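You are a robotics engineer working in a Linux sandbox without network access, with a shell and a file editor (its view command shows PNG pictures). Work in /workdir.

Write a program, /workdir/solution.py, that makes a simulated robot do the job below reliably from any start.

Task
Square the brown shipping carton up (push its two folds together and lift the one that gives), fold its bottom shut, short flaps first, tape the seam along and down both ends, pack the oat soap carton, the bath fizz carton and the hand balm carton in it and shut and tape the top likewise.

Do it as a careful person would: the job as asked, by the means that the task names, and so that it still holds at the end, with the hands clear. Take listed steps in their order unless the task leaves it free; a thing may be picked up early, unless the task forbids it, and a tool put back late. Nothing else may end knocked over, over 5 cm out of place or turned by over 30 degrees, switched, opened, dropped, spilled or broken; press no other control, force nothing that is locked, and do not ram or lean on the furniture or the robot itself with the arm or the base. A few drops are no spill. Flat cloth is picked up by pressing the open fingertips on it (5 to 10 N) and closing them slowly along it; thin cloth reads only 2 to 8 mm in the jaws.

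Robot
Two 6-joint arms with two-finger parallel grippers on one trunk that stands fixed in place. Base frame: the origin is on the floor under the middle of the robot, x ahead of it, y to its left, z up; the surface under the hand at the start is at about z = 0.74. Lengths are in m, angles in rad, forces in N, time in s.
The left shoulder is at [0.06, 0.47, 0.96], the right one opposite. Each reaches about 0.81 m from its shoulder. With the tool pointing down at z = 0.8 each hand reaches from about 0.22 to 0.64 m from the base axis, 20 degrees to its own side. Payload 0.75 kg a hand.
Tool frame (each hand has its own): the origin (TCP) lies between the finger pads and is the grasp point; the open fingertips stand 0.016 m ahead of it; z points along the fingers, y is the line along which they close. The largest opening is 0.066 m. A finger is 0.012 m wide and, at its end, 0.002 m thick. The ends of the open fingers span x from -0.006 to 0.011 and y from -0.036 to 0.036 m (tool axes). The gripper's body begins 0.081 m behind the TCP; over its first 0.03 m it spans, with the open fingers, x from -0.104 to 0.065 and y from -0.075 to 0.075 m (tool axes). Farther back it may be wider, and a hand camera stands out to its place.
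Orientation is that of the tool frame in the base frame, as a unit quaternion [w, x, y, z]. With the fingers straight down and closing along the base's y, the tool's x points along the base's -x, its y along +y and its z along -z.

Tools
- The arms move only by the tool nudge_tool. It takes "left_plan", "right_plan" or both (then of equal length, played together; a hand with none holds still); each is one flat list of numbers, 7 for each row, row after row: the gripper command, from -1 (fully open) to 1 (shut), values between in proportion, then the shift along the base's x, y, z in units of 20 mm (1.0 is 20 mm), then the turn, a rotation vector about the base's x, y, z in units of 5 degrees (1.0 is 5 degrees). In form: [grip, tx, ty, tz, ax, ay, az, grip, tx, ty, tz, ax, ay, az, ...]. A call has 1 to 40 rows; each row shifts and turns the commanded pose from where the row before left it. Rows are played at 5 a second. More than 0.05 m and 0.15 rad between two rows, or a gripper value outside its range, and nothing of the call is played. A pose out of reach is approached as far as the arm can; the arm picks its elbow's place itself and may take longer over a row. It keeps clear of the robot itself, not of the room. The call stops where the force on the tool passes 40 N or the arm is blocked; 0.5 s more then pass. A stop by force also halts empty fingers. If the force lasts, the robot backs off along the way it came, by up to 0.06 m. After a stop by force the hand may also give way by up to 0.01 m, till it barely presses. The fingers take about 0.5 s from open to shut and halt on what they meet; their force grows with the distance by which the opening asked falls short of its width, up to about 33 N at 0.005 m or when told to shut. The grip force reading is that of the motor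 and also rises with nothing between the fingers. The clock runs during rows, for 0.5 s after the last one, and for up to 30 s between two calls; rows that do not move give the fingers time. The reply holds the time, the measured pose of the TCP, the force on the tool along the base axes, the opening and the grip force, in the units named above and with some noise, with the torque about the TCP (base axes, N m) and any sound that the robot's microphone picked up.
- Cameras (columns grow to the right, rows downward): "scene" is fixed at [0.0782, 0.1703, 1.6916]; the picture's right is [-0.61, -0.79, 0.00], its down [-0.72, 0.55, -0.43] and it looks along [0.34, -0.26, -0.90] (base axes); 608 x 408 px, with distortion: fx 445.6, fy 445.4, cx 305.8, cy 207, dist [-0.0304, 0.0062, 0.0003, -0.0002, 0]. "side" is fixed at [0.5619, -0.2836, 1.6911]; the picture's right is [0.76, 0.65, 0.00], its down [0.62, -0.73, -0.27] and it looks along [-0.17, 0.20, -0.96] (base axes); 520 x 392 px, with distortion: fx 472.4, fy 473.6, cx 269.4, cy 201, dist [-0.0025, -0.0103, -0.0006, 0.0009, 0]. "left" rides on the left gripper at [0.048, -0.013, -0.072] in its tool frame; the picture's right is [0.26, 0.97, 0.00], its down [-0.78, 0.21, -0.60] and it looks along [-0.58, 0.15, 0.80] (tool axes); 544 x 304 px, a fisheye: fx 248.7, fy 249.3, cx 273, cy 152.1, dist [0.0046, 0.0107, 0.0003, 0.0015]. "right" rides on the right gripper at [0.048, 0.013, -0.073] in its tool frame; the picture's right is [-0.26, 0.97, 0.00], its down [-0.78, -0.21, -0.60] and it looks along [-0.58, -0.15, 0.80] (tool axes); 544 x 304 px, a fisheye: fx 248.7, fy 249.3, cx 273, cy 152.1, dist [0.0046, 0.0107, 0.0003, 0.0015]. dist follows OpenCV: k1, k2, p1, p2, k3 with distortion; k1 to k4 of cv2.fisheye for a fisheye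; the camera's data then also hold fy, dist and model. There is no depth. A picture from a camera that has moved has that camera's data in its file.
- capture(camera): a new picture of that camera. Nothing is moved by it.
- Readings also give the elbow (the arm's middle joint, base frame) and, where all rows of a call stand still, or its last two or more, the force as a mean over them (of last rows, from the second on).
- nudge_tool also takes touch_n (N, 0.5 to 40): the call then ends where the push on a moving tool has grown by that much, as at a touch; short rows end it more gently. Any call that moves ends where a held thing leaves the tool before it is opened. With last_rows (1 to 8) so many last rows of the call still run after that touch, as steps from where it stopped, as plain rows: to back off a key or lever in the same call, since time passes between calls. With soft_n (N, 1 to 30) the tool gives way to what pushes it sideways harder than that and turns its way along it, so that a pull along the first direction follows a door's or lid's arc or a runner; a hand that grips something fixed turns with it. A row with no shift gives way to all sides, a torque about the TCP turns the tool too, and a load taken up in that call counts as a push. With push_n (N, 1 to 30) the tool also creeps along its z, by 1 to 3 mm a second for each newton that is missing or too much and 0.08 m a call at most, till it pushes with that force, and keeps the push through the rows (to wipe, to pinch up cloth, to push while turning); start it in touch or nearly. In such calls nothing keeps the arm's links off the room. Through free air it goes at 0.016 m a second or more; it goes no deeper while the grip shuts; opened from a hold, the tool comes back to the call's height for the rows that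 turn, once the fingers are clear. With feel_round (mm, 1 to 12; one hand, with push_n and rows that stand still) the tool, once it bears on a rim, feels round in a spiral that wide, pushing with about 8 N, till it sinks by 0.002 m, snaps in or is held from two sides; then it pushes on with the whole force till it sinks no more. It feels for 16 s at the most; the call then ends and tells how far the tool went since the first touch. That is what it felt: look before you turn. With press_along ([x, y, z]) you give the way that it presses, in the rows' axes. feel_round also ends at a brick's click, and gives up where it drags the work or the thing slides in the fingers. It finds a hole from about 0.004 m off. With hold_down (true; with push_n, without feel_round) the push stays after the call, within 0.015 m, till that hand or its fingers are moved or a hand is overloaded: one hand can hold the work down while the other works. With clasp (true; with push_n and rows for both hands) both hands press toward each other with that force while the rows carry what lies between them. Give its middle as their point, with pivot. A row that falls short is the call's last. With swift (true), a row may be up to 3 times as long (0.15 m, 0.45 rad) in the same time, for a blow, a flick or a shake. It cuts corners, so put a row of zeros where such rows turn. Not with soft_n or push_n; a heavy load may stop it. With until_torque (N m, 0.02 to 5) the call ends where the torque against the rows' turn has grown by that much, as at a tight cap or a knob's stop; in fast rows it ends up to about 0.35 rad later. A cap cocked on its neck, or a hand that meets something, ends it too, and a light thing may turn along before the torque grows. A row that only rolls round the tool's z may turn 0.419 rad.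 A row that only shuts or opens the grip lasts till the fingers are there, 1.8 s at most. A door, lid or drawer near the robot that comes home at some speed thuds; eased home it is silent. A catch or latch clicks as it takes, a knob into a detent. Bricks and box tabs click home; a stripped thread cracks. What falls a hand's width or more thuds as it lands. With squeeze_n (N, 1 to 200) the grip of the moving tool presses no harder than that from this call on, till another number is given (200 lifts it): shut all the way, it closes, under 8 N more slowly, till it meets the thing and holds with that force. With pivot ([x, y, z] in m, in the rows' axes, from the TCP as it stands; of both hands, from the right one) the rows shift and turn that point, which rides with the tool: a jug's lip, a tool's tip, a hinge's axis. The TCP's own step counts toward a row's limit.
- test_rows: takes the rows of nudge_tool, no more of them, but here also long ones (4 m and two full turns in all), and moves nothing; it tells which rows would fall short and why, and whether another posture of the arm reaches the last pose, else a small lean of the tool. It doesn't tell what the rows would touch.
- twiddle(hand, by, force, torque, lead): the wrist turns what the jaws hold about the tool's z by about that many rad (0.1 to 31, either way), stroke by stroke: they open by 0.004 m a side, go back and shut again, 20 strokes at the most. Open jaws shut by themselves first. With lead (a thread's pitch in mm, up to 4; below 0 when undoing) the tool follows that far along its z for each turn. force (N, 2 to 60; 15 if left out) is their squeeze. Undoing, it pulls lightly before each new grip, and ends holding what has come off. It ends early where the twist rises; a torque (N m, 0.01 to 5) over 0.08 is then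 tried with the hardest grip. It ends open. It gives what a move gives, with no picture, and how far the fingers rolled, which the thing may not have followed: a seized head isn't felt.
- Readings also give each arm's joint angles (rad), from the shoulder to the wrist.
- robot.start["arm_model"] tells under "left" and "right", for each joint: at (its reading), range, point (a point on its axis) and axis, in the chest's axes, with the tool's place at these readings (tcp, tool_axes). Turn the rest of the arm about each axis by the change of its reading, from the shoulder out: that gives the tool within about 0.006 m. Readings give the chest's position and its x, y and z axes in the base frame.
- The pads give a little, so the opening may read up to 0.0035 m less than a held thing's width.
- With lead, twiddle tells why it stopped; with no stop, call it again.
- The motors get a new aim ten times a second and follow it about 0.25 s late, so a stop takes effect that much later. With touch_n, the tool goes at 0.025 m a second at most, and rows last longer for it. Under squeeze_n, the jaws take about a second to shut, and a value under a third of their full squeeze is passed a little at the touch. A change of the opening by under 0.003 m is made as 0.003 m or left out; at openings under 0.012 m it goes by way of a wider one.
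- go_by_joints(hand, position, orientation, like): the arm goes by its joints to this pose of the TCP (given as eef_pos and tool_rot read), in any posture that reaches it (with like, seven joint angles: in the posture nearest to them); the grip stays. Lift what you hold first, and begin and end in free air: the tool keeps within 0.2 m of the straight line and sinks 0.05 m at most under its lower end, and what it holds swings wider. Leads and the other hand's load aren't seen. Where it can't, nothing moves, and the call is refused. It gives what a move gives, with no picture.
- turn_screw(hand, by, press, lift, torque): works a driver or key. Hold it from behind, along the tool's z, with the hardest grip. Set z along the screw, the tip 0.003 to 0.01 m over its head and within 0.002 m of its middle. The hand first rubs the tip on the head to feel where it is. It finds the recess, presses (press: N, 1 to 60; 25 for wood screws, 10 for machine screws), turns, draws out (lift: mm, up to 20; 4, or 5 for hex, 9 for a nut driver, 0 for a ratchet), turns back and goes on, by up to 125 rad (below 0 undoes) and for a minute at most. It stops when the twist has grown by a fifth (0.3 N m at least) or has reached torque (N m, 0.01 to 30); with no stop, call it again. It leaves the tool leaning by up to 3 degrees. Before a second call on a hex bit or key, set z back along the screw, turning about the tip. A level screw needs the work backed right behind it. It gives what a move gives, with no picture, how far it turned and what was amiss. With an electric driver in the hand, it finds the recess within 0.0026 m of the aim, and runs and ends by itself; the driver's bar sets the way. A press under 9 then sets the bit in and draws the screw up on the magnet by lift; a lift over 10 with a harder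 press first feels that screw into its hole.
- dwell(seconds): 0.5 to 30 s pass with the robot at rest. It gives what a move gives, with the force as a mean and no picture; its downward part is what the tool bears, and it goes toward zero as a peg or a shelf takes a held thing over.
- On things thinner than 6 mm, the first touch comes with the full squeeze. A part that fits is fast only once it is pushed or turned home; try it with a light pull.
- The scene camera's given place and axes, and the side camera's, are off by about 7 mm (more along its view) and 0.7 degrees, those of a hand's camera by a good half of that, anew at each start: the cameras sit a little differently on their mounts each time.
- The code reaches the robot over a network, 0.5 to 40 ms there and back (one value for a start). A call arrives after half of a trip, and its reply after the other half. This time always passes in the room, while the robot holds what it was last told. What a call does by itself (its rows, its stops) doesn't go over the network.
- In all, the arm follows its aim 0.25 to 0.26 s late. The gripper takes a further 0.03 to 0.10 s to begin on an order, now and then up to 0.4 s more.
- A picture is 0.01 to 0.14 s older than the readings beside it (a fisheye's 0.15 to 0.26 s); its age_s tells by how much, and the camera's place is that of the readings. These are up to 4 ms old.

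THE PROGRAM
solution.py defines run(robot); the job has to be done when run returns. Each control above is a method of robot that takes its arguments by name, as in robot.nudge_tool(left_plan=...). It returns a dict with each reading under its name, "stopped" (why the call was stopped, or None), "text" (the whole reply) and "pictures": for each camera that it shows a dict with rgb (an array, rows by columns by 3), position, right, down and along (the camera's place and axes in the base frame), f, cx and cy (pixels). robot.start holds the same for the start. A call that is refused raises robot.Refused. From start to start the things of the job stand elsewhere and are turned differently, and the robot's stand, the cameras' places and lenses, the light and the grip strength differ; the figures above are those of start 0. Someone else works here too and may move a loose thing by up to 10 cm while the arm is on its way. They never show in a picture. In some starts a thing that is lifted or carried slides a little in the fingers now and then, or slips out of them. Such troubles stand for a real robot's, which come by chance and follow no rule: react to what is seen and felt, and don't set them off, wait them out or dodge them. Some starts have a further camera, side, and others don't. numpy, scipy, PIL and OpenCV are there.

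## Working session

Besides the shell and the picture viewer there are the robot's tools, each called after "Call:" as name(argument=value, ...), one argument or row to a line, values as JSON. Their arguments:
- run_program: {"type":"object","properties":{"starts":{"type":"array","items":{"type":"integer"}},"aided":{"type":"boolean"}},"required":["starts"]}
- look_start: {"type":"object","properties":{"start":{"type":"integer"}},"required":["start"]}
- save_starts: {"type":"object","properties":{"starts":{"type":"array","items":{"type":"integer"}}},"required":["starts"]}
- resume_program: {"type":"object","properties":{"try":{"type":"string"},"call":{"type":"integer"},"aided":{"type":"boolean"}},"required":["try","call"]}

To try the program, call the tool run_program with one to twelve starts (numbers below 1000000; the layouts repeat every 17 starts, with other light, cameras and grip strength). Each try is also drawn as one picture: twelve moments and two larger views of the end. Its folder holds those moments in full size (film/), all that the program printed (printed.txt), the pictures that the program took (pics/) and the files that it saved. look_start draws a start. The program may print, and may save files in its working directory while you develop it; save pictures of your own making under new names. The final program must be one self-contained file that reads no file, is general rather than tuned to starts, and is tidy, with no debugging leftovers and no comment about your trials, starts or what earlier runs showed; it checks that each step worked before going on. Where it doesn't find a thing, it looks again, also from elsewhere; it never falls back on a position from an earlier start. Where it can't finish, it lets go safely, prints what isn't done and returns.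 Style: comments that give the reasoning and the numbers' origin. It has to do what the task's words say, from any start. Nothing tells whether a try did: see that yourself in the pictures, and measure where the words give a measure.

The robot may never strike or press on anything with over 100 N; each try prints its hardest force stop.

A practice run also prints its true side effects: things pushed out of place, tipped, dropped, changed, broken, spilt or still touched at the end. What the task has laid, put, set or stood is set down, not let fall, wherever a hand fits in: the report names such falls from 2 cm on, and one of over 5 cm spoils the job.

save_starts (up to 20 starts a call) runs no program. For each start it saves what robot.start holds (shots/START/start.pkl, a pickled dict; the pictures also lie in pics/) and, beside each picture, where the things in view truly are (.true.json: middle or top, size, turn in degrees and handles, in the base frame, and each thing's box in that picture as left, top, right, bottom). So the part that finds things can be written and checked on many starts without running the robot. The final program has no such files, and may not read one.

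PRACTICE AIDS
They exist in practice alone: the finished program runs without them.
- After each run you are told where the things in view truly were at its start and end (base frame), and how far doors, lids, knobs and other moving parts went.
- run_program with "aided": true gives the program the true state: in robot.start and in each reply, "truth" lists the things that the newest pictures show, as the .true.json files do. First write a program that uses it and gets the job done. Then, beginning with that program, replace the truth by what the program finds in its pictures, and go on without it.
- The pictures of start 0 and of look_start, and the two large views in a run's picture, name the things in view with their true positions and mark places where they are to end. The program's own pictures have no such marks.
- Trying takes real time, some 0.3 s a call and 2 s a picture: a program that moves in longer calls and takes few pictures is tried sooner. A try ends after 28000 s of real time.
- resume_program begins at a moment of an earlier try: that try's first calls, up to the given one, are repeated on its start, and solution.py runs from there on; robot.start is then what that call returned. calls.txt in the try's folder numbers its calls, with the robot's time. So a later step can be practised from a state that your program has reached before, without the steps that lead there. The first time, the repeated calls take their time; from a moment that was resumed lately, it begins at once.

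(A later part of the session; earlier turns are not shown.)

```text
truly, parts that move: brown shipping carton back wall turns from 90 (shut) to 0 (open) degrees: 178 at the start, 178 to 178 on the way, 178 at the end; brown shipping carton back bottom flap turns from 90 (shut) to 0 (open) degrees: 0 at the start, 0 to 0 on the way, 0 at the end; brown shipping carton back top flap turns from 90 (shut) to 0 (open) degrees: 0 at the start, 0 to 0 on the way, 0 at the end; brown shipping carton right wall turns from 90 (shut) to 0 (open) degrees: 2 at the start, 2 to 2 on the way, 2 at the end; brown shipping carton right bottom flap turns from 90 (shut) to 0 (open) degrees: -0 at the start, -0 to -0 on the way, -0 at the end; brown shipping carton right top flap turns from 90 (shut) to 0 (open) degrees: -0 at the start, -0 to -0 on the way, -0 at the end; brown shipping carton left wall turns from 90 (shut) to 0 (open) degrees: 2 at the start, 2 to 2 on the way, 2 at the end; brown shipping carton front bottom flap turns from 90 (shut) to 0 (open) degrees: 0 at the start, 0 to 0 on the way, 0 at the end

start 5: the program ran to its end; ended at 65 s after 66 calls; force stops 0; side effects: none; picture: runs/043_start5/film.png
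truly, at the start (base frame, m): oat soap carton middle [0.558, 0.116, 0.764], turned 107.0 degrees; brown shipping carton inside top [0.454, -0.197, 0.818], turned -85.0 degrees; bath fizz carton middle [0.475, 0.106, 0.768], turned 107.0 degrees; hand balm carton middle [0.4, 0.078, 0.765], turned 107.0 degrees; brown shipping carton front bottom flap middle [0.41, -0.201, 0.742], turned to 0.0 degrees (shut 90.0, open 0.0); brown shipping carton left bottom flap middle [0.411, -0.166, 0.748], turned to 0.0 degrees (shut 90.0, open 0.0); brown shipping carton back bottom flap middle [0.423, -0.351, 0.751], turned to 0.0 degrees (shut 90.0, open 0.0); green work board middle [0.478, 0.102, 0.744], turned 107.0 degrees; brown shipping carton left wall middle [0.496, -0.159, 0.748], turned to 2.0 degrees (shut 90.0, open 0.0); brown shipping carton right bottom flap middle [0.43, -0.385, 0.744], turned to -0.0 degrees (shut 90.0, open 0.0); brown shipping carton back wall middle [0.511, -0.343, 0.751], turned to 178.0 degrees (shut 90.0, open 0.0); brown shipping carton right wall middle [0.514, -0.378, 0.744], turned to 2.0 degrees (shut 90.0, open 0.0); brown shipping carton left top flap middle [0.58, -0.151, 0.748], turned to 0.0 degrees (shut 90.0, open 0.0); brown shipping carton front top flap middle [0.587, -0.186, 0.742], turned to 0.0 degrees (shut 90.0, open 0.0); brown shipping carton back top flap middle [0.6, -0.335, 0.751], turned to 0.0 degrees (shut 90.0, open 0.0); brown shipping carton right top flap middle [0.599, -0.371, 0.744], turned to -0.0 degrees (shut 90.0, open 0.0)
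truly, at the end (base frame, m): brown shipping carton middle [0.499, -0.194, 0.742], turned -85.0 degrees; oat soap carton middle [0.558, 0.116, 0.764], turned 107.0 degrees; brown shipping carton inside top [0.454, -0.197, 0.818], turned -85.0 degrees; bath fizz carton middle [0.475, 0.106, 0.768], turned 107.0 degrees; hand balm carton middle [0.4, 0.078, 0.765], turned 107.0 degrees; brown shipping carton right bottom flap middle [0.43, -0.385, 0.744], turned to -0.0 degrees (shut 90.0, open 0.0); brown shipping carton back bottom flap middle [0.423, -0.351, 0.751], turned to 0.0 degrees (shut 90.0, open 0.0); green work board middle [0.478, 0.102, 0.744], turned 107.0 degrees; brown shipping carton right wall middle [0.514, -0.378, 0.744], turned to 2.0 degrees (shut 90.0, open 0.0); brown shipping carton back wall middle [0.511, -0.343, 0.751], turned to 178.0 degrees (shut 90.0, open 0.0); brown shipping carton front bottom flap middle [0.41, -0.201, 0.742], turned to 0.0 degrees (shut 90.0, open 0.0); brown shipping carton left bottom flap middle [0.411, -0.166, 0.748], turned to 0.0 degrees (shut 90.0, open 0.0); brown shipping carton right top flap middle [0.599, -0.371, 0.744], turned to -0.0 degrees (shut 90.0, open 0.0); brown shipping carton back top flap middle [0.6, -0.335, 0.751], turned to 0.0 degrees (shut 90.0, open 0.0)
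truly, parts that move: brown shipping carton front bottom flap turns from 90 (shut) to 0 (open) degrees: 0 at the start, 0 to 0 on the way, 0 at the end; brown shipping carton left bottom flap turns from 90 (shut) to 0 (open) degrees: 0 at the start, 0 to 0 on the way, 0 at the end; brown shipping carton back bottom flap turns from 90 (shut) to 0 (open) degrees: 0 at the start, 0 to 0 on the way, 0 at the end; brown shipping carton left wall turns from 90 (shut) to 0 (open) degrees: 2 at the start, 2 to 2 on the way, 2 at the end; brown shipping carton right bottom flap turns from 90 (shut) to 0 (open) degrees: -0 at the start, -0 to -0 on the way, -0 at the end; brown shipping carton back wall turns from 90 (shut) to 0 (open) degrees: 178 at the start, 178 to 178 on the way, 178 at the end; brown shipping carton right wall turns from 90 (shut) to 0 (open) degrees: 2 at the start, 2 to 2 on the way, 2 at the end; brown shipping carton left top flap turns from 90 (shut) to 0 (open) degrees: 0 at the start, 0 to 0 on the way, 0 at the end

start 6: the program ran to its end; ended at 66 s after 66 calls; force stops 0; side effects: none; picture: runs/043_start6/film.png
truly, at the start (base frame, m): brown shipping carton middle [0.362, -0.246, 0.742], turned -79.0 degrees; oat soap carton middle [0.33, 0.123, 0.764], turned -120.0 degrees; brown shipping carton inside top [0.318, -0.255, 0.818], turned -79.0 degrees; bath fizz carton middle [0.393, 0.069, 0.768], turned -120.0 degrees; hand balm carton middle [0.465, 0.032, 0.765], turned -120.0 degrees; green work board middle [0.394, 0.074, 0.744], turned -120.0 degrees; brown shipping carton back wall middle [0.391, -0.393, 0.751], turned to 178.0 degrees (shut 90.0, open 0.0); brown shipping carton back top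 flap middle [0.478, -0.376, 0.751], turned to 0.0 degrees (shut 90.0, open 0.0); brown shipping carton left wall middle [0.355, -0.211, 0.748], turned to 2.0 degrees (shut 90.0, open 0.0); brown shipping carton right wall middle [0.398, -0.428, 0.744], turned to 2.0 degrees (shut 90.0, open 0.0); brown shipping carton right top flap middle [0.481, -0.411, 0.744], turned to -0.0 degrees (shut 90.0, open 0.0); brown shipping carton left bottom flap middle [0.272, -0.228, 0.748], turned to 0.0 degrees (shut 90.0, open 0.0); brown shipping carton left top flap middle [0.438, -0.195, 0.748], turned to 0.0 degrees (shut 90.0, open 0.0); brown shipping carton back bottom flap middle [0.304, -0.41, 0.751], turned to 0.0 degrees (shut 90.0, open 0.0); carton leaflet middle [0.665, -0.308, 0.873], turned -90.0 degrees; brown shipping carton right bottom flap middle [0.315, -0.444, 0.744], turned to -0.0 degrees (shut 90.0, open 0.0)
truly, at the end (base frame, m): oat soap carton middle [0.33, 0.123, 0.764], turned -120.0 degrees; brown shipping carton inside top [0.318, -0.255, 0.818], turned -79.0 degrees; bath fizz carton middle [0.393, 0.069, 0.768], turned -120.0 degrees; hand balm carton middle [0.465, 0.032, 0.765], turned -120.0 degrees; brown shipping carton back bottom flap middle [0.304, -0.41, 0.751], turned to 0.0 degrees (shut 90.0, open 0.0); brown shipping carton right bottom flap middle [0.315, -0.444, 0.744], turned to -0.0 degrees (shut 90.0, open 0.0); brown shipping carton back wall middle [0.391, -0.393, 0.751], turned to 178.0 degrees (shut 90.0, open 0.0); brown shipping carton right wall middle [0.398, -0.428, 0.744], turned to 2.0 degrees (shut 90.0, open 0.0); brown shipping carton back top flap middle [0.478, -0.376, 0.751], turned to 0.0 degrees (shut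 90.0, open 0.0); green work board middle [0.394, 0.074, 0.744], turned -120.0 degrees; brown shipping carton right top flap middle [0.481, -0.411, 0.744], turned to -0.0 degrees (shut 90.0, open 0.0); brown shipping carton front bottom flap middle [0.275, -0.263, 0.742], turned to 0.0 degrees (shut 90.0, open 0.0); brown shipping carton left bottom flap middle [0.272, -0.228, 0.748], turned to 0.0 degrees (shut 90.0, open 0.0); brown shipping carton left wall middle [0.355, -0.211, 0.748], turned to 2.0 degrees (shut 90.0, open 0.0); brown shipping carton front top flap middle [0.449, -0.229, 0.742], turned to 0.0 degrees (shut 90.0, open 0.0); brown shipping carton left top flap middle [0.438, -0.195, 0.748], turned to 0.0 degrees (shut 90.0, open 0.0)
truly, parts that move: brown shipping carton back wall turns from 90 (shut) to 0 (open) degrees: 178 at the start, 178 to 178 on the way, 178 at the end; brown shipping carton back top flap turns from 90 (shut) to 0 (open) degrees: 0 at the start, 0 to 0 on the way, 0 at the end; brown shipping carton left wall turns from 90 (shut) to 0 (open) degrees: 2 at the start, 2 to 2 on the way, 2 at the end; brown shipping carton right wall turns from 90 (shut) to 0 (open) degrees: 2 at the start, 2 to 2 on the way, 2 at the end; brown shipping carton right top flap turns from 90 (shut) to 0 (open) degrees: -0 at the start, -0 to -0 on the way, -0 at the end; brown shipping carton left bottom flap turns from 90 (shut) to 0 (open) degrees: 0 at the start, 0 to 0 on the way, 0 at the end; brown shipping carton left top flap turns from 90 (shut) to 0 (open) degrees: 0 at the start, 0 to 0 on the way, 0 at the end; brown shipping carton back bottom flap turns from 90 (shut) to 0 (open) degrees: 0 at the start, 0 to 0 on the way, 0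 at the end

start 7: the program ran to its end; ended at 66 s after 66 calls; force stops 0; side effects: none; picture: runs/043_start7/film.png
truly, at the start (base frame, m): brown shipping carton middle [0.453, -0.164, 0.742], turned -102.0 degrees; oat soap carton middle [0.479, 0.094, 0.764], turned 75.0 degrees; brown shipping carton inside top [0.409, -0.155, 0.818], turned -102.0 degrees; bath fizz carton middle [0.404, 0.13, 0.768], turned 75.0 degrees; hand balm carton middle [0.325, 0.146, 0.765], turned 75.0 degrees; green work board middle [0.404, 0.125, 0.744], turned 75.0 degrees; brown shipping carton back wall middle [0.422, -0.31, 0.751], turned to 178.0 degrees (shut 90.0, open 0.0); brown shipping carton back bottom flap middle [0.335, -0.292, 0.751], turned to 0.0 degrees (shut 90.0, open 0.0); brown shipping carton left wall middle [0.46, -0.13, 0.748], turned to 2.0 degrees (shut 90.0, open 0.0); brown shipping carton front bottom flap middle [0.366, -0.145, 0.742], turned to 0.0 degrees (shut 90.0, open 0.0); brown shipping carton left bottom flap middle [0.377, -0.112, 0.748], turned to 0.0 degrees (shut 90.0, open 0.0); brown shipping carton back top flap middle [0.508, -0.329, 0.751], turned to 0.0 degrees (shut 90.0, open 0.0); brown shipping carton right bottom flap middle [0.331, -0.327, 0.744], turned to -0.0 degrees (shut 90.0, open 0.0); brown shipping carton front top flap middle [0.54, -0.183, 0.742], turned to 0.0 degrees (shut 90.0, open 0.0); brown shipping carton left top flap middle [0.543, -0.147, 0.748], turned to 0.0 degrees (shut 90.0, open 0.0); carton leaflet middle [0.69, -0.206, 0.873], turned -92.0 degrees
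truly, at the end (base frame, m): brown shipping carton middle [0.453, -0.164, 0.742], turned -102.0 degrees; oat soap carton middle [0.479, 0.094, 0.764], turned 75.0 degrees; brown shipping carton inside top [0.409, -0.155, 0.818], turned -102.0 degrees; bath fizz carton middle [0.404, 0.13, 0.768], turned 75.0 degrees; hand balm carton middle [0.325, 0.146, 0.765], turned 75.0 degrees; brown shipping carton right bottom flap middle [0.331, -0.327, 0.744], turned to -0.0 degrees (shut 90.0, open 0.0); brown shipping carton back bottom flap middle [0.335, -0.292, 0.751], turned to 0.0 degrees (shut 90.0, open 0.0); brown shipping carton right wall middle [0.414, -0.345, 0.744], turned to 2.0 degrees (shut 90.0, open 0.0); green work board middle [0.404, 0.125, 0.744], turned 75.0 degrees; brown shipping carton back wall middle [0.422, -0.31, 0.751], turned to 178.0 degrees (shut 90.0, open 0.0); red tape gun middle [0.451, -0.612, 0.769], turned 11.0 degrees; brown shipping carton back top flap middle [0.508, -0.329, 0.751], turned to 0.0 degrees (shut 90.0, open 0.0); brown shipping carton left bottom flap middle [0.377, -0.112, 0.748], turned to 0.0 degrees (shut 90.0, open 0.0); brown shipping carton front bottom flap middle [0.366, -0.145, 0.742], turned to 0.0 degrees (shut 90.0, open 0.0)
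truly, parts that move: brown shipping carton back wall turns from 90 (shut) to 0 (open) degrees: 178 at the start, 178 to 178 on the way, 178 at the end; brown shipping carton back bottom flap turns from 90 (shut) to 0 (open) degrees: 0 at the start, 0 to 0 on the way, 0 at the end; brown shipping carton left wall turns from 90 (shut) to 0 (open) degrees: 2 at the start, 2 to 2 on the way, 2 at the end; brown shipping carton front bottom flap turns from 90 (shut) to 0 (open) degrees: 0 at the start, 0 to 0 on the way, 0 at the end; brown shipping carton left bottom flap turns from 90 (shut) to 0 (open) degrees: 0 at the start, 0 to 0 on the way, 0 at the end; brown shipping carton back top flap turns from 90 (shut) to 0 (open) degrees: 0 at the start, 0 to 0 on the way, 0 at the end; brown shipping carton right bottom flap turns from 90 (shut) to 0 (open) degrees: -0 at the start, -0 to -0 on the way, -0 at the end; brown shipping carton front top flap turns from 90 (shut) to 0 (open) degrees: 0 at the start, 0 to 0 on the way, 0 at the end

start 9: the program ran to its end; ended at 66 s after 66 calls; force stops 0; side effects: none; picture: runs/043_start9/film.png
truly, at the start (base frame, m): brown shipping carton middle [0.43, -0.189, 0.742], turned -95.0 degrees; oat soap carton middle [0.419, 0.216, 0.764], turned 149.0 degrees; brown shipping carton inside top [0.386, -0.185, 0.818], turned -95.0 degrees; bath fizz carton middle [0.364, 0.153, 0.768], turned 149.0 degrees; hand balm carton middle [0.327, 0.082, 0.765], turned 149.0 degrees; brown shipping carton left bottom flap middle [0.349, -0.146, 0.748], turned to 0.0 degrees (shut 90.0, open 0.0); brown shipping carton front bottom flap middle [0.342, -0.181, 0.742], turned to 0.0 degrees (shut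 90.0, open 0.0); brown shipping carton left wall middle [0.433, -0.154, 0.748], turned to 2.0 degrees (shut 90.0, open 0.0); brown shipping carton back bottom flap middle [0.327, -0.33, 0.751], turned to 0.0 degrees (shut 90.0, open 0.0); brown shipping carton left top flap middle [0.518, -0.162, 0.748], turned to 0.0 degrees (shut 90.0, open 0.0); brown shipping carton back wall middle [0.416, -0.339, 0.751], turned to 178.0 degrees (shut 90.0, open 0.0); brown shipping carton front top flap middle [0.518, -0.198, 0.742], turned to 0.0 degrees (shut 90.0, open 0.0); green work board middle [0.369, 0.152, 0.744], turned 149.0 degrees; brown shipping carton back top flap middle [0.504, -0.347, 0.751], turned to 0.0 degrees (shut 90.0, open 0.0); carton leaflet middle [0.692, -0.198, 0.873], turned -106.0 degrees; red tape gun middle [0.409, -0.575, 0.769], turned 1.0 degrees
truly, at the end (base frame, m): brown shipping carton middle [0.43, -0.189, 0.742], turned -95.0 degrees; oat soap carton middle [0.419, 0.216, 0.764], turned 149.0 degrees; brown shipping carton inside top [0.386, -0.185, 0.818], turned -95.0 degrees; bath fizz carton middle [0.364, 0.153, 0.768], turned 149.0 degrees; hand balm carton middle [0.327, 0.082, 0.765], turned 149.0 degrees; brown shipping carton back bottom flap middle [0.327, -0.33, 0.751], turned to 0.0 degrees (shut 90.0, open 0.0); brown shipping carton back wall middle [0.416, -0.339, 0.751], turned to 178.0 degrees (shut 90.0, open 0.0); red tape gun middle [0.409, -0.575, 0.769], turned 1.0 degrees; green work board middle [0.369, 0.152, 0.744], turned 149.0 degrees; brown shipping carton back top flap middle [0.504, -0.347, 0.751], turned to 0.0 degrees (shut 90.0, open 0.0); brown shipping carton front bottom flap middle [0.342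, -0.181, 0.742], turned to 0.0 degrees (shut 90.0, open 0.0); brown shipping carton left bottom flap middle [0.349, -0.146, 0.748], turned to 0.0 degrees (shut 90.0, open 0.0); brown shipping carton left wall middle [0.433, -0.154, 0.748], turned to 2.0 degrees (shut 90.0, open 0.0); brown shipping carton front top flap middle [0.518, -0.198, 0.742], turned to 0.0 degrees (shut 90.0, open 0.0)
truly, parts that move: brown shipping carton left bottom flap turns from 90 (shut) to 0 (open) degrees: 0 at the start, 0 to 0 on the way, 0 at the end; brown shipping carton front bottom flap turns from 90 (shut) to 0 (open) degrees: 0 at the start, 0 to 0 on the way, 0 at the end; brown shipping carton left wall turns from 90 (shut) to 0 (open) degrees: 2 at the start, 2 to 2 on the way, 2 at the end; brown shipping carton back bottom flap turns from 90 (shut) to 0 (open) degrees: 0 at the start, 0 to 0 on the way, 0 at the end; brown shipping carton left top flap turns from 90 (shut) to 0 (open) degrees: 0 at the start, 0 to 0 on the way, 0 at the end; brown shipping carton back wall turns from 90 (shut) to 0 (open) degrees: 178 at the start, 178 to 178 on the way, 178 at the end; brown shipping carton front top flap turns from 90 (shut) to 0 (open) degrees: 0 at the start, 0 to 0 on the way, 0 at the end; brown shipping carton back top flap turns from 90 (shut) to 0 (open) degrees: 0 at the start, 0 to 0 on the way, 0 at the end

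start 11: the program ran to its end; ended at 65 s after 66 calls; force stops 0; side effects: none; picture: runs/043_start11/film.png
truly, at the start (base frame, m): brown shipping carton middle [0.444, -0.161, 0.742], turned -120.0 degrees; oat soap carton middle [0.303, 0.085, 0.764], turned -73.0 degrees; brown shipping carton inside top [0.405, -0.139, 0.818], turned -120.0 degrees; bath fizz carton middle [0.386, 0.095, 0.768], turned -73.0 degrees; hand balm carton middle [0.46, 0.124, 0.765], turned -73.0 degrees; brown shipping carton back bottom flap middle [0.292, -0.246, 0.751], turned to 0.0 degrees (shut 90.0, open 0.0); brown shipping carton back wall middle [0.369, -0.291, 0.751], turned to 178.0 degrees (shut 90.0, open 0.0); brown shipping carton front bottom flap middle [0.367, -0.117, 0.742], turned to 0.0 degrees (shut 90.0, open 0.0); brown shipping carton left bottom flap middle [0.388, -0.088, 0.748], turned to 0.0 degrees (shut 90.0, open 0.0); brown shipping carton left wall middle [0.462, -0.131, 0.748], turned to 2.0 degrees (shut 90.0, open 0.0); green work board middle [0.382, 0.1, 0.744], turned -73.0 degrees; brown shipping carton right bottom flap middle [0.278, -0.278, 0.744], turned to -0.0 degrees (shut 90.0, open 0.0); brown shipping carton back top flap middle [0.445, -0.335, 0.751], turned to 0.0 degrees (shut 90.0, open 0.0); brown shipping carton front top flap middle [0.521, -0.206, 0.742], turned to 0.0 degrees (shut 90.0, open 0.0); brown shipping carton left top flap middle [0.535, -0.173, 0.748], turned to 0.0 degrees (shut 90.0, open 0.0); carton leaflet middle [0.707, -0.169, 0.873], turned -92.0 degrees
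truly, at the end (base frame, m): brown shipping carton middle [0.444, -0.161, 0.742], turned -120.0 degrees; oat soap carton middle [0.303, 0.085, 0.764], turned -73.0 degrees; brown shipping carton inside top [0.405, -0.139, 0.818], turned -120.0 degrees; bath fizz carton middle [0.386, 0.095, 0.768], turned -73.0 degrees; hand balm carton middle [0.46, 0.124, 0.765], turned -73.0 degrees; brown shipping carton right wall middle [0.351, -0.321, 0.744], turned to 2.0 degrees (shut 90.0, open 0.0); red tape gun middle [0.433, -0.561, 0.769], turned 6.0 degrees; brown shipping carton back wall middle [0.369, -0.291, 0.751], turned to 178.0 degrees (shut 90.0, open 0.0); green work board middle [0.382, 0.1, 0.744], turned -73.0 degrees; brown shipping carton right bottom flap middle [0.278, -0.278, 0.744], turned to -0.0 degrees (shut 90.0, open 0.0); brown shipping carton back top flap middle [0.445, -0.335, 0.751], turned to 0.0 degrees (shut 90.0, open 0.0); brown shipping carton back bottom flap middle [0.292, -0.246, 0.751], turned to 0.0 degrees (shut 90.0, open 0.0); brown shipping carton left bottom flap middle [0.388, -0.088, 0.748], turned to 0.0 degrees (shut 90.0, open 0.0); brown shipping carton front bottom flap middle [0.367, -0.117, 0.742], turned to 0.0 degrees (shut 90.0, open 0.0); brown shipping carton front top flap middle [0.521, -0.206, 0.742], turned to 0.0 degrees (shut 90.0, open 0.0)
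truly, parts that move: brown shipping carton back bottom flap turns from 90 (shut) to 0 (open) degrees: 0 at the start, 0 to 0 on the way, 0 at the end; brown shipping carton back wall turns from 90 (shut) to 0 (open) degrees: 178 at the start, 178 to 178 on the way, 178 at the end; brown shipping carton front bottom flap turns from 90 (shut) to 0 (open) degrees: 0 at the start, 0 to 0 on the way, 0 at the end; brown shipping carton left bottom flap turns from 90 (shut) to 0 (open) degrees: 0 at the start, 0 to 0 on the way, 0 at the end; brown shipping carton left wall turns from 90 (shut) to 0 (open) degrees: 2 at the start, 2 to 2 on the way, 2 at the end; brown shipping carton right bottom flap turns from 90 (shut) to 0 (open) degrees: -0 at the start, -0 to -0 on the way, -0 at the end; brown shipping carton back top flap turns from 90 (shut) to 0 (open) degrees: 0 at the start, 0 to 0 on the way, 0 at the end; brown shipping carton front top flap turns from 90 (shut) to 0 (open) degrees: 0 at the start, 0 to 0 on the way, 0 at the end

start 12: the program ran to its end; ended at 66 s after 66 calls; force stops 0; side effects: none; picture: runs/043_start12/film.png
truly, at the start (base frame, m): brown shipping carton middle [0.453, -0.174, 0.742], turned -102.0 degrees; oat soap carton middle [0.42, 0.045, 0.764], turned -25.0 degrees; brown shipping carton inside top [0.41, -0.165, 0.818], turned -102.0 degrees; bath fizz carton middle [0.468, 0.113, 0.768], turned -25.0 degrees; hand balm carton middle [0.497, 0.188, 0.765], turned -25.0 degrees; brown shipping carton front bottom flap middle [0.366, -0.156, 0.742], turned to 0.0 degrees (shut 90.0, open 0.0); brown shipping carton left bottom flap middle [0.377, -0.122, 0.748], turned to 0.0 degrees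 (shut 90.0, open 0.0); brown shipping carton left wall middle [0.46, -0.14, 0.748], turned to 2.0 degrees (shut 90.0, open 0.0); brown shipping carton back bottom flap middle [0.335, -0.303, 0.751], turned to 0.0 degrees (shut 90.0, open 0.0); brown shipping carton back wall middle [0.422, -0.321, 0.751], turned to 178.0 degrees (shut 90.0, open 0.0); brown shipping carton left top flap middle [0.543, -0.157, 0.748], turned to 0.0 degrees (shut 90.0, open 0.0); brown shipping carton front top flap middle [0.54, -0.192, 0.742], turned to 0.0 degrees (shut 90.0, open 0.0); green work board middle [0.462, 0.114, 0.744], turned -25.0 degrees; brown shipping carton back top flap middle [0.509, -0.339, 0.751], turned to 0.0 degrees (shut 90.0, open 0.0); carton leaflet middle [0.766, -0.213, 0.873], turned -106.0 degrees
truly, at the end (base frame, m): brown shipping carton middle [0.453, -0.174, 0.742], turned -102.0 degrees; oat soap carton middle [0.42, 0.045, 0.764], turned -25.0 degrees; brown shipping carton inside top [0.41, -0.165, 0.818], turned -102.0 degrees; bath fizz carton middle [0.468, 0.113, 0.768], turned -25.0 degrees; hand balm carton middle [0.497, 0.188, 0.765], turned -25.0 degrees; brown shipping carton right bottom flap middle [0.332, -0.338, 0.744], turned to -0.0 degrees (shut 90.0, open 0.0); brown shipping carton back bottom flap middle [0.335, -0.303, 0.751], turned to 0.0 degrees (shut 90.0, open 0.0); brown shipping carton back wall middle [0.422, -0.321, 0.751], turned to 178.0 degrees (shut 90.0, open 0.0); green work board middle [0.462, 0.114, 0.744], turned -25.0 degrees; brown shipping carton back top flap middle [0.509, -0.339, 0.751], turned to 0.0 degrees (shut 90.0, open 0.0); red tape gun middle [0.557, -0.611, 0.769], turned 6.0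 degrees; brown shipping carton front bottom flap middle [0.366, -0.156, 0.742], turned to 0.0 degrees (shut 90.0, open 0.0); brown shipping carton left bottom flap middle [0.377, -0.122, 0.748], turned to 0.0 degrees (shut 90.0, open 0.0)
truly, parts that move: brown shipping carton front bottom flap turns from 90 (shut) to 0 (open) degrees: 0 at the start, 0 to 0 on the way, 0 at the end; brown shipping carton left bottom flap turns from 90 (shut) to 0 (open) degrees: 0 at the start, 0 to 0 on the way, 0 at the end; brown shipping carton left wall turns from 90 (shut) to 0 (open) degrees: 2 at the start, 2 to 2 on the way, 2 at the end; brown shipping carton back bottom flap turns from 90 (shut) to 0 (open) degrees: 0 at the start, 0 to 0 on the way, 0 at the end; brown shipping carton back wall turns from 90 (shut) to 0 (open) degrees: 178 at the start, 178 to 178 on the way, 178 at the end; brown shipping carton left top flap turns from 90 (shut) to 0 (open) degrees: 0 at the start, 0 to 0 on the way, 0 at the end; brown shipping carton front top flap turns from 90 (shut) to 0 (open) degrees: 0 at the start, 0 to 0 on the way, 0 at the end; brown shipping carton back top flap turns from 90 (shut) to 0 (open) degrees: 0 at the start, 0 to 0 on the way, 0 at the end

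start 15: the program ran to its end; ended at 66 s after 65 calls; force stops 0; side effects: none; picture: runs/043_start15/film.png
truly, at the start (base frame, m): brown shipping carton middle [0.343, -0.114, 0.742], turned -117.0 degrees; oat soap carton middle [0.345, 0.173, 0.764], turned -71.0 degrees; brown shipping carton inside top [0.303, -0.094, 0.818], turned -117.0 degrees; bath fizz carton middle [0.427, 0.185, 0.768], turned -71.0 degrees; hand balm carton middle [0.501, 0.215, 0.765], turned -71.0 degrees; green work board middle [0.424, 0.189, 0.744], turned -71.0 degrees; brown shipping carton front top flap middle [0.423, -0.154, 0.742], turned to 0.0 degrees (shut 90.0, open 0.0); brown shipping carton left top flap middle [0.435, -0.121, 0.748], turned to 0.0 degrees (shut 90.0, open 0.0); brown shipping carton back top flap middle [0.355, -0.288, 0.751], turned to 0.0 degrees (shut 90.0, open 0.0); brown shipping carton left wall middle [0.359, -0.083, 0.748], turned to 2.0 degrees (shut 90.0, open 0.0); brown shipping carton back wall middle [0.276, -0.248, 0.751], turned to 178.0 degrees (shut 90.0, open 0.0); carton leaflet middle [0.61, -0.245, 0.873], turned -89.0 degrees; brown shipping carton front bottom flap middle [0.264, -0.075, 0.742], turned to 0.0 degrees (shut 90.0, open 0.0); brown shipping carton left bottom flap middle [0.283, -0.045, 0.748], turned to 0.0 degrees (shut 90.0, open 0.0); brown shipping carton back bottom flap middle [0.196, -0.208, 0.751], turned to 0.0 degrees (shut 90.0, open 0.0)
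truly, at the end (base frame, m): brown shipping carton middle [0.343, -0.114, 0.742], turned -117.0 degrees; oat soap carton middle [0.345, 0.173, 0.764], turned -71.0 degrees; brown shipping carton inside top [0.303, -0.094, 0.818], turned -117.0 degrees; bath fizz carton middle [0.427, 0.185, 0.768], turned -71.0 degrees; hand balm carton middle [0.501, 0.215, 0.765], turned -71.0 degrees; brown shipping carton back top flap middle [0.355, -0.288, 0.751], turned to 0.0 degrees (shut 90.0, open 0.0); brown shipping carton right wall middle [0.26, -0.28, 0.744], turned to 2.0 degrees (shut 90.0, open 0.0); green work board middle [0.424, 0.189, 0.744], turned -71.0 degrees; brown shipping carton back wall middle [0.276, -0.248, 0.751], turned to 178.0 degrees (shut 90.0, open 0.0); red tape gun middle [0.464, -0.612, 0.769], turned -13.0 degrees; brown shipping carton back bottom flap middle [0.196, -0.208, 0.751], turned to 0.0 degrees (shut 90.0, open 0.0); brown shipping carton left bottom flap middle [0.283, -0.045, 0.748], turned to 0.0 degrees (shut 90.0, open 0.0); brown shipping carton left wall middle [0.359, -0.083, 0.748], turned to 2.0 degrees (shut 90.0, open 0.0); brown shipping carton front bottom flap middle [0.264, -0.075, 0.742], turned to 0.0 degrees (shut 90.0, open 0.0); carton leaflet middle [0.61, -0.245, 0.873], turned -89.0 degrees; brown shipping carton front top flap middle [0.423, -0.154, 0.742], turned to 0.0 degrees (shut 90.0, open 0.0)
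truly, parts that move: brown shipping carton front top flap turns from 90 (shut) to 0 (open) degrees: 0 at the start, 0 to 0 on the way, 0 at the end; brown shipping carton left top flap turns from 90 (shut) to 0 (open) degrees: 0 at the start, 0 to 0 on the way, 0 at the end; brown shipping carton back top flap turns from 90 (shut) to 0 (open) degrees: 0 at the start, 0 to 0 on the way, 0 at the end; brown shipping carton left wall turns from 90 (shut) to 0 (open) degrees: 2 at the start, 2 to 2 on the way, 2 at the end; brown shipping carton back wall turns from 90 (shut) to 0 (open) degrees: 178 at the start, 178 to 178 on the way, 178 at the end; brown shipping carton front bottom flap turns from 90 (shut) to 0 (open) degrees: 0 at the start, 0 to 0 on the way, 0 at the end; brown shipping carton left bottom flap turns from 90 (shut) to 0 (open) degrees: 0 at the start, 0 to 0 on the way, 0 at the end; brown shipping carton back bottom flap turns from 90 (shut) to 0 (open) degrees: 0 at the start, 0 to 0 on the way, 0 at the end
```

```bash
cd /workdir && ls && ls src dev
```

```text
build.py
dev
fm
lg
mont.py
pics
runs
shots
solution.py
src
st
start0
t0.py
t1.py
v
dev:
__pycache__
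bot.py
cal.py
cal8.npy
calT8.npy
chk.py
col.py
drv.py
dry.py
edge.py
fitm.py
fitm2.py
gun.py
hooks.py
kin.py
lay.py
ld.py
opt1.py
prog.py
sfm.py
sim.py
sv.py
tcal.py
tg.py
vis.py

src:
10_geometry.py
20_arm.py
30_camera.py
```

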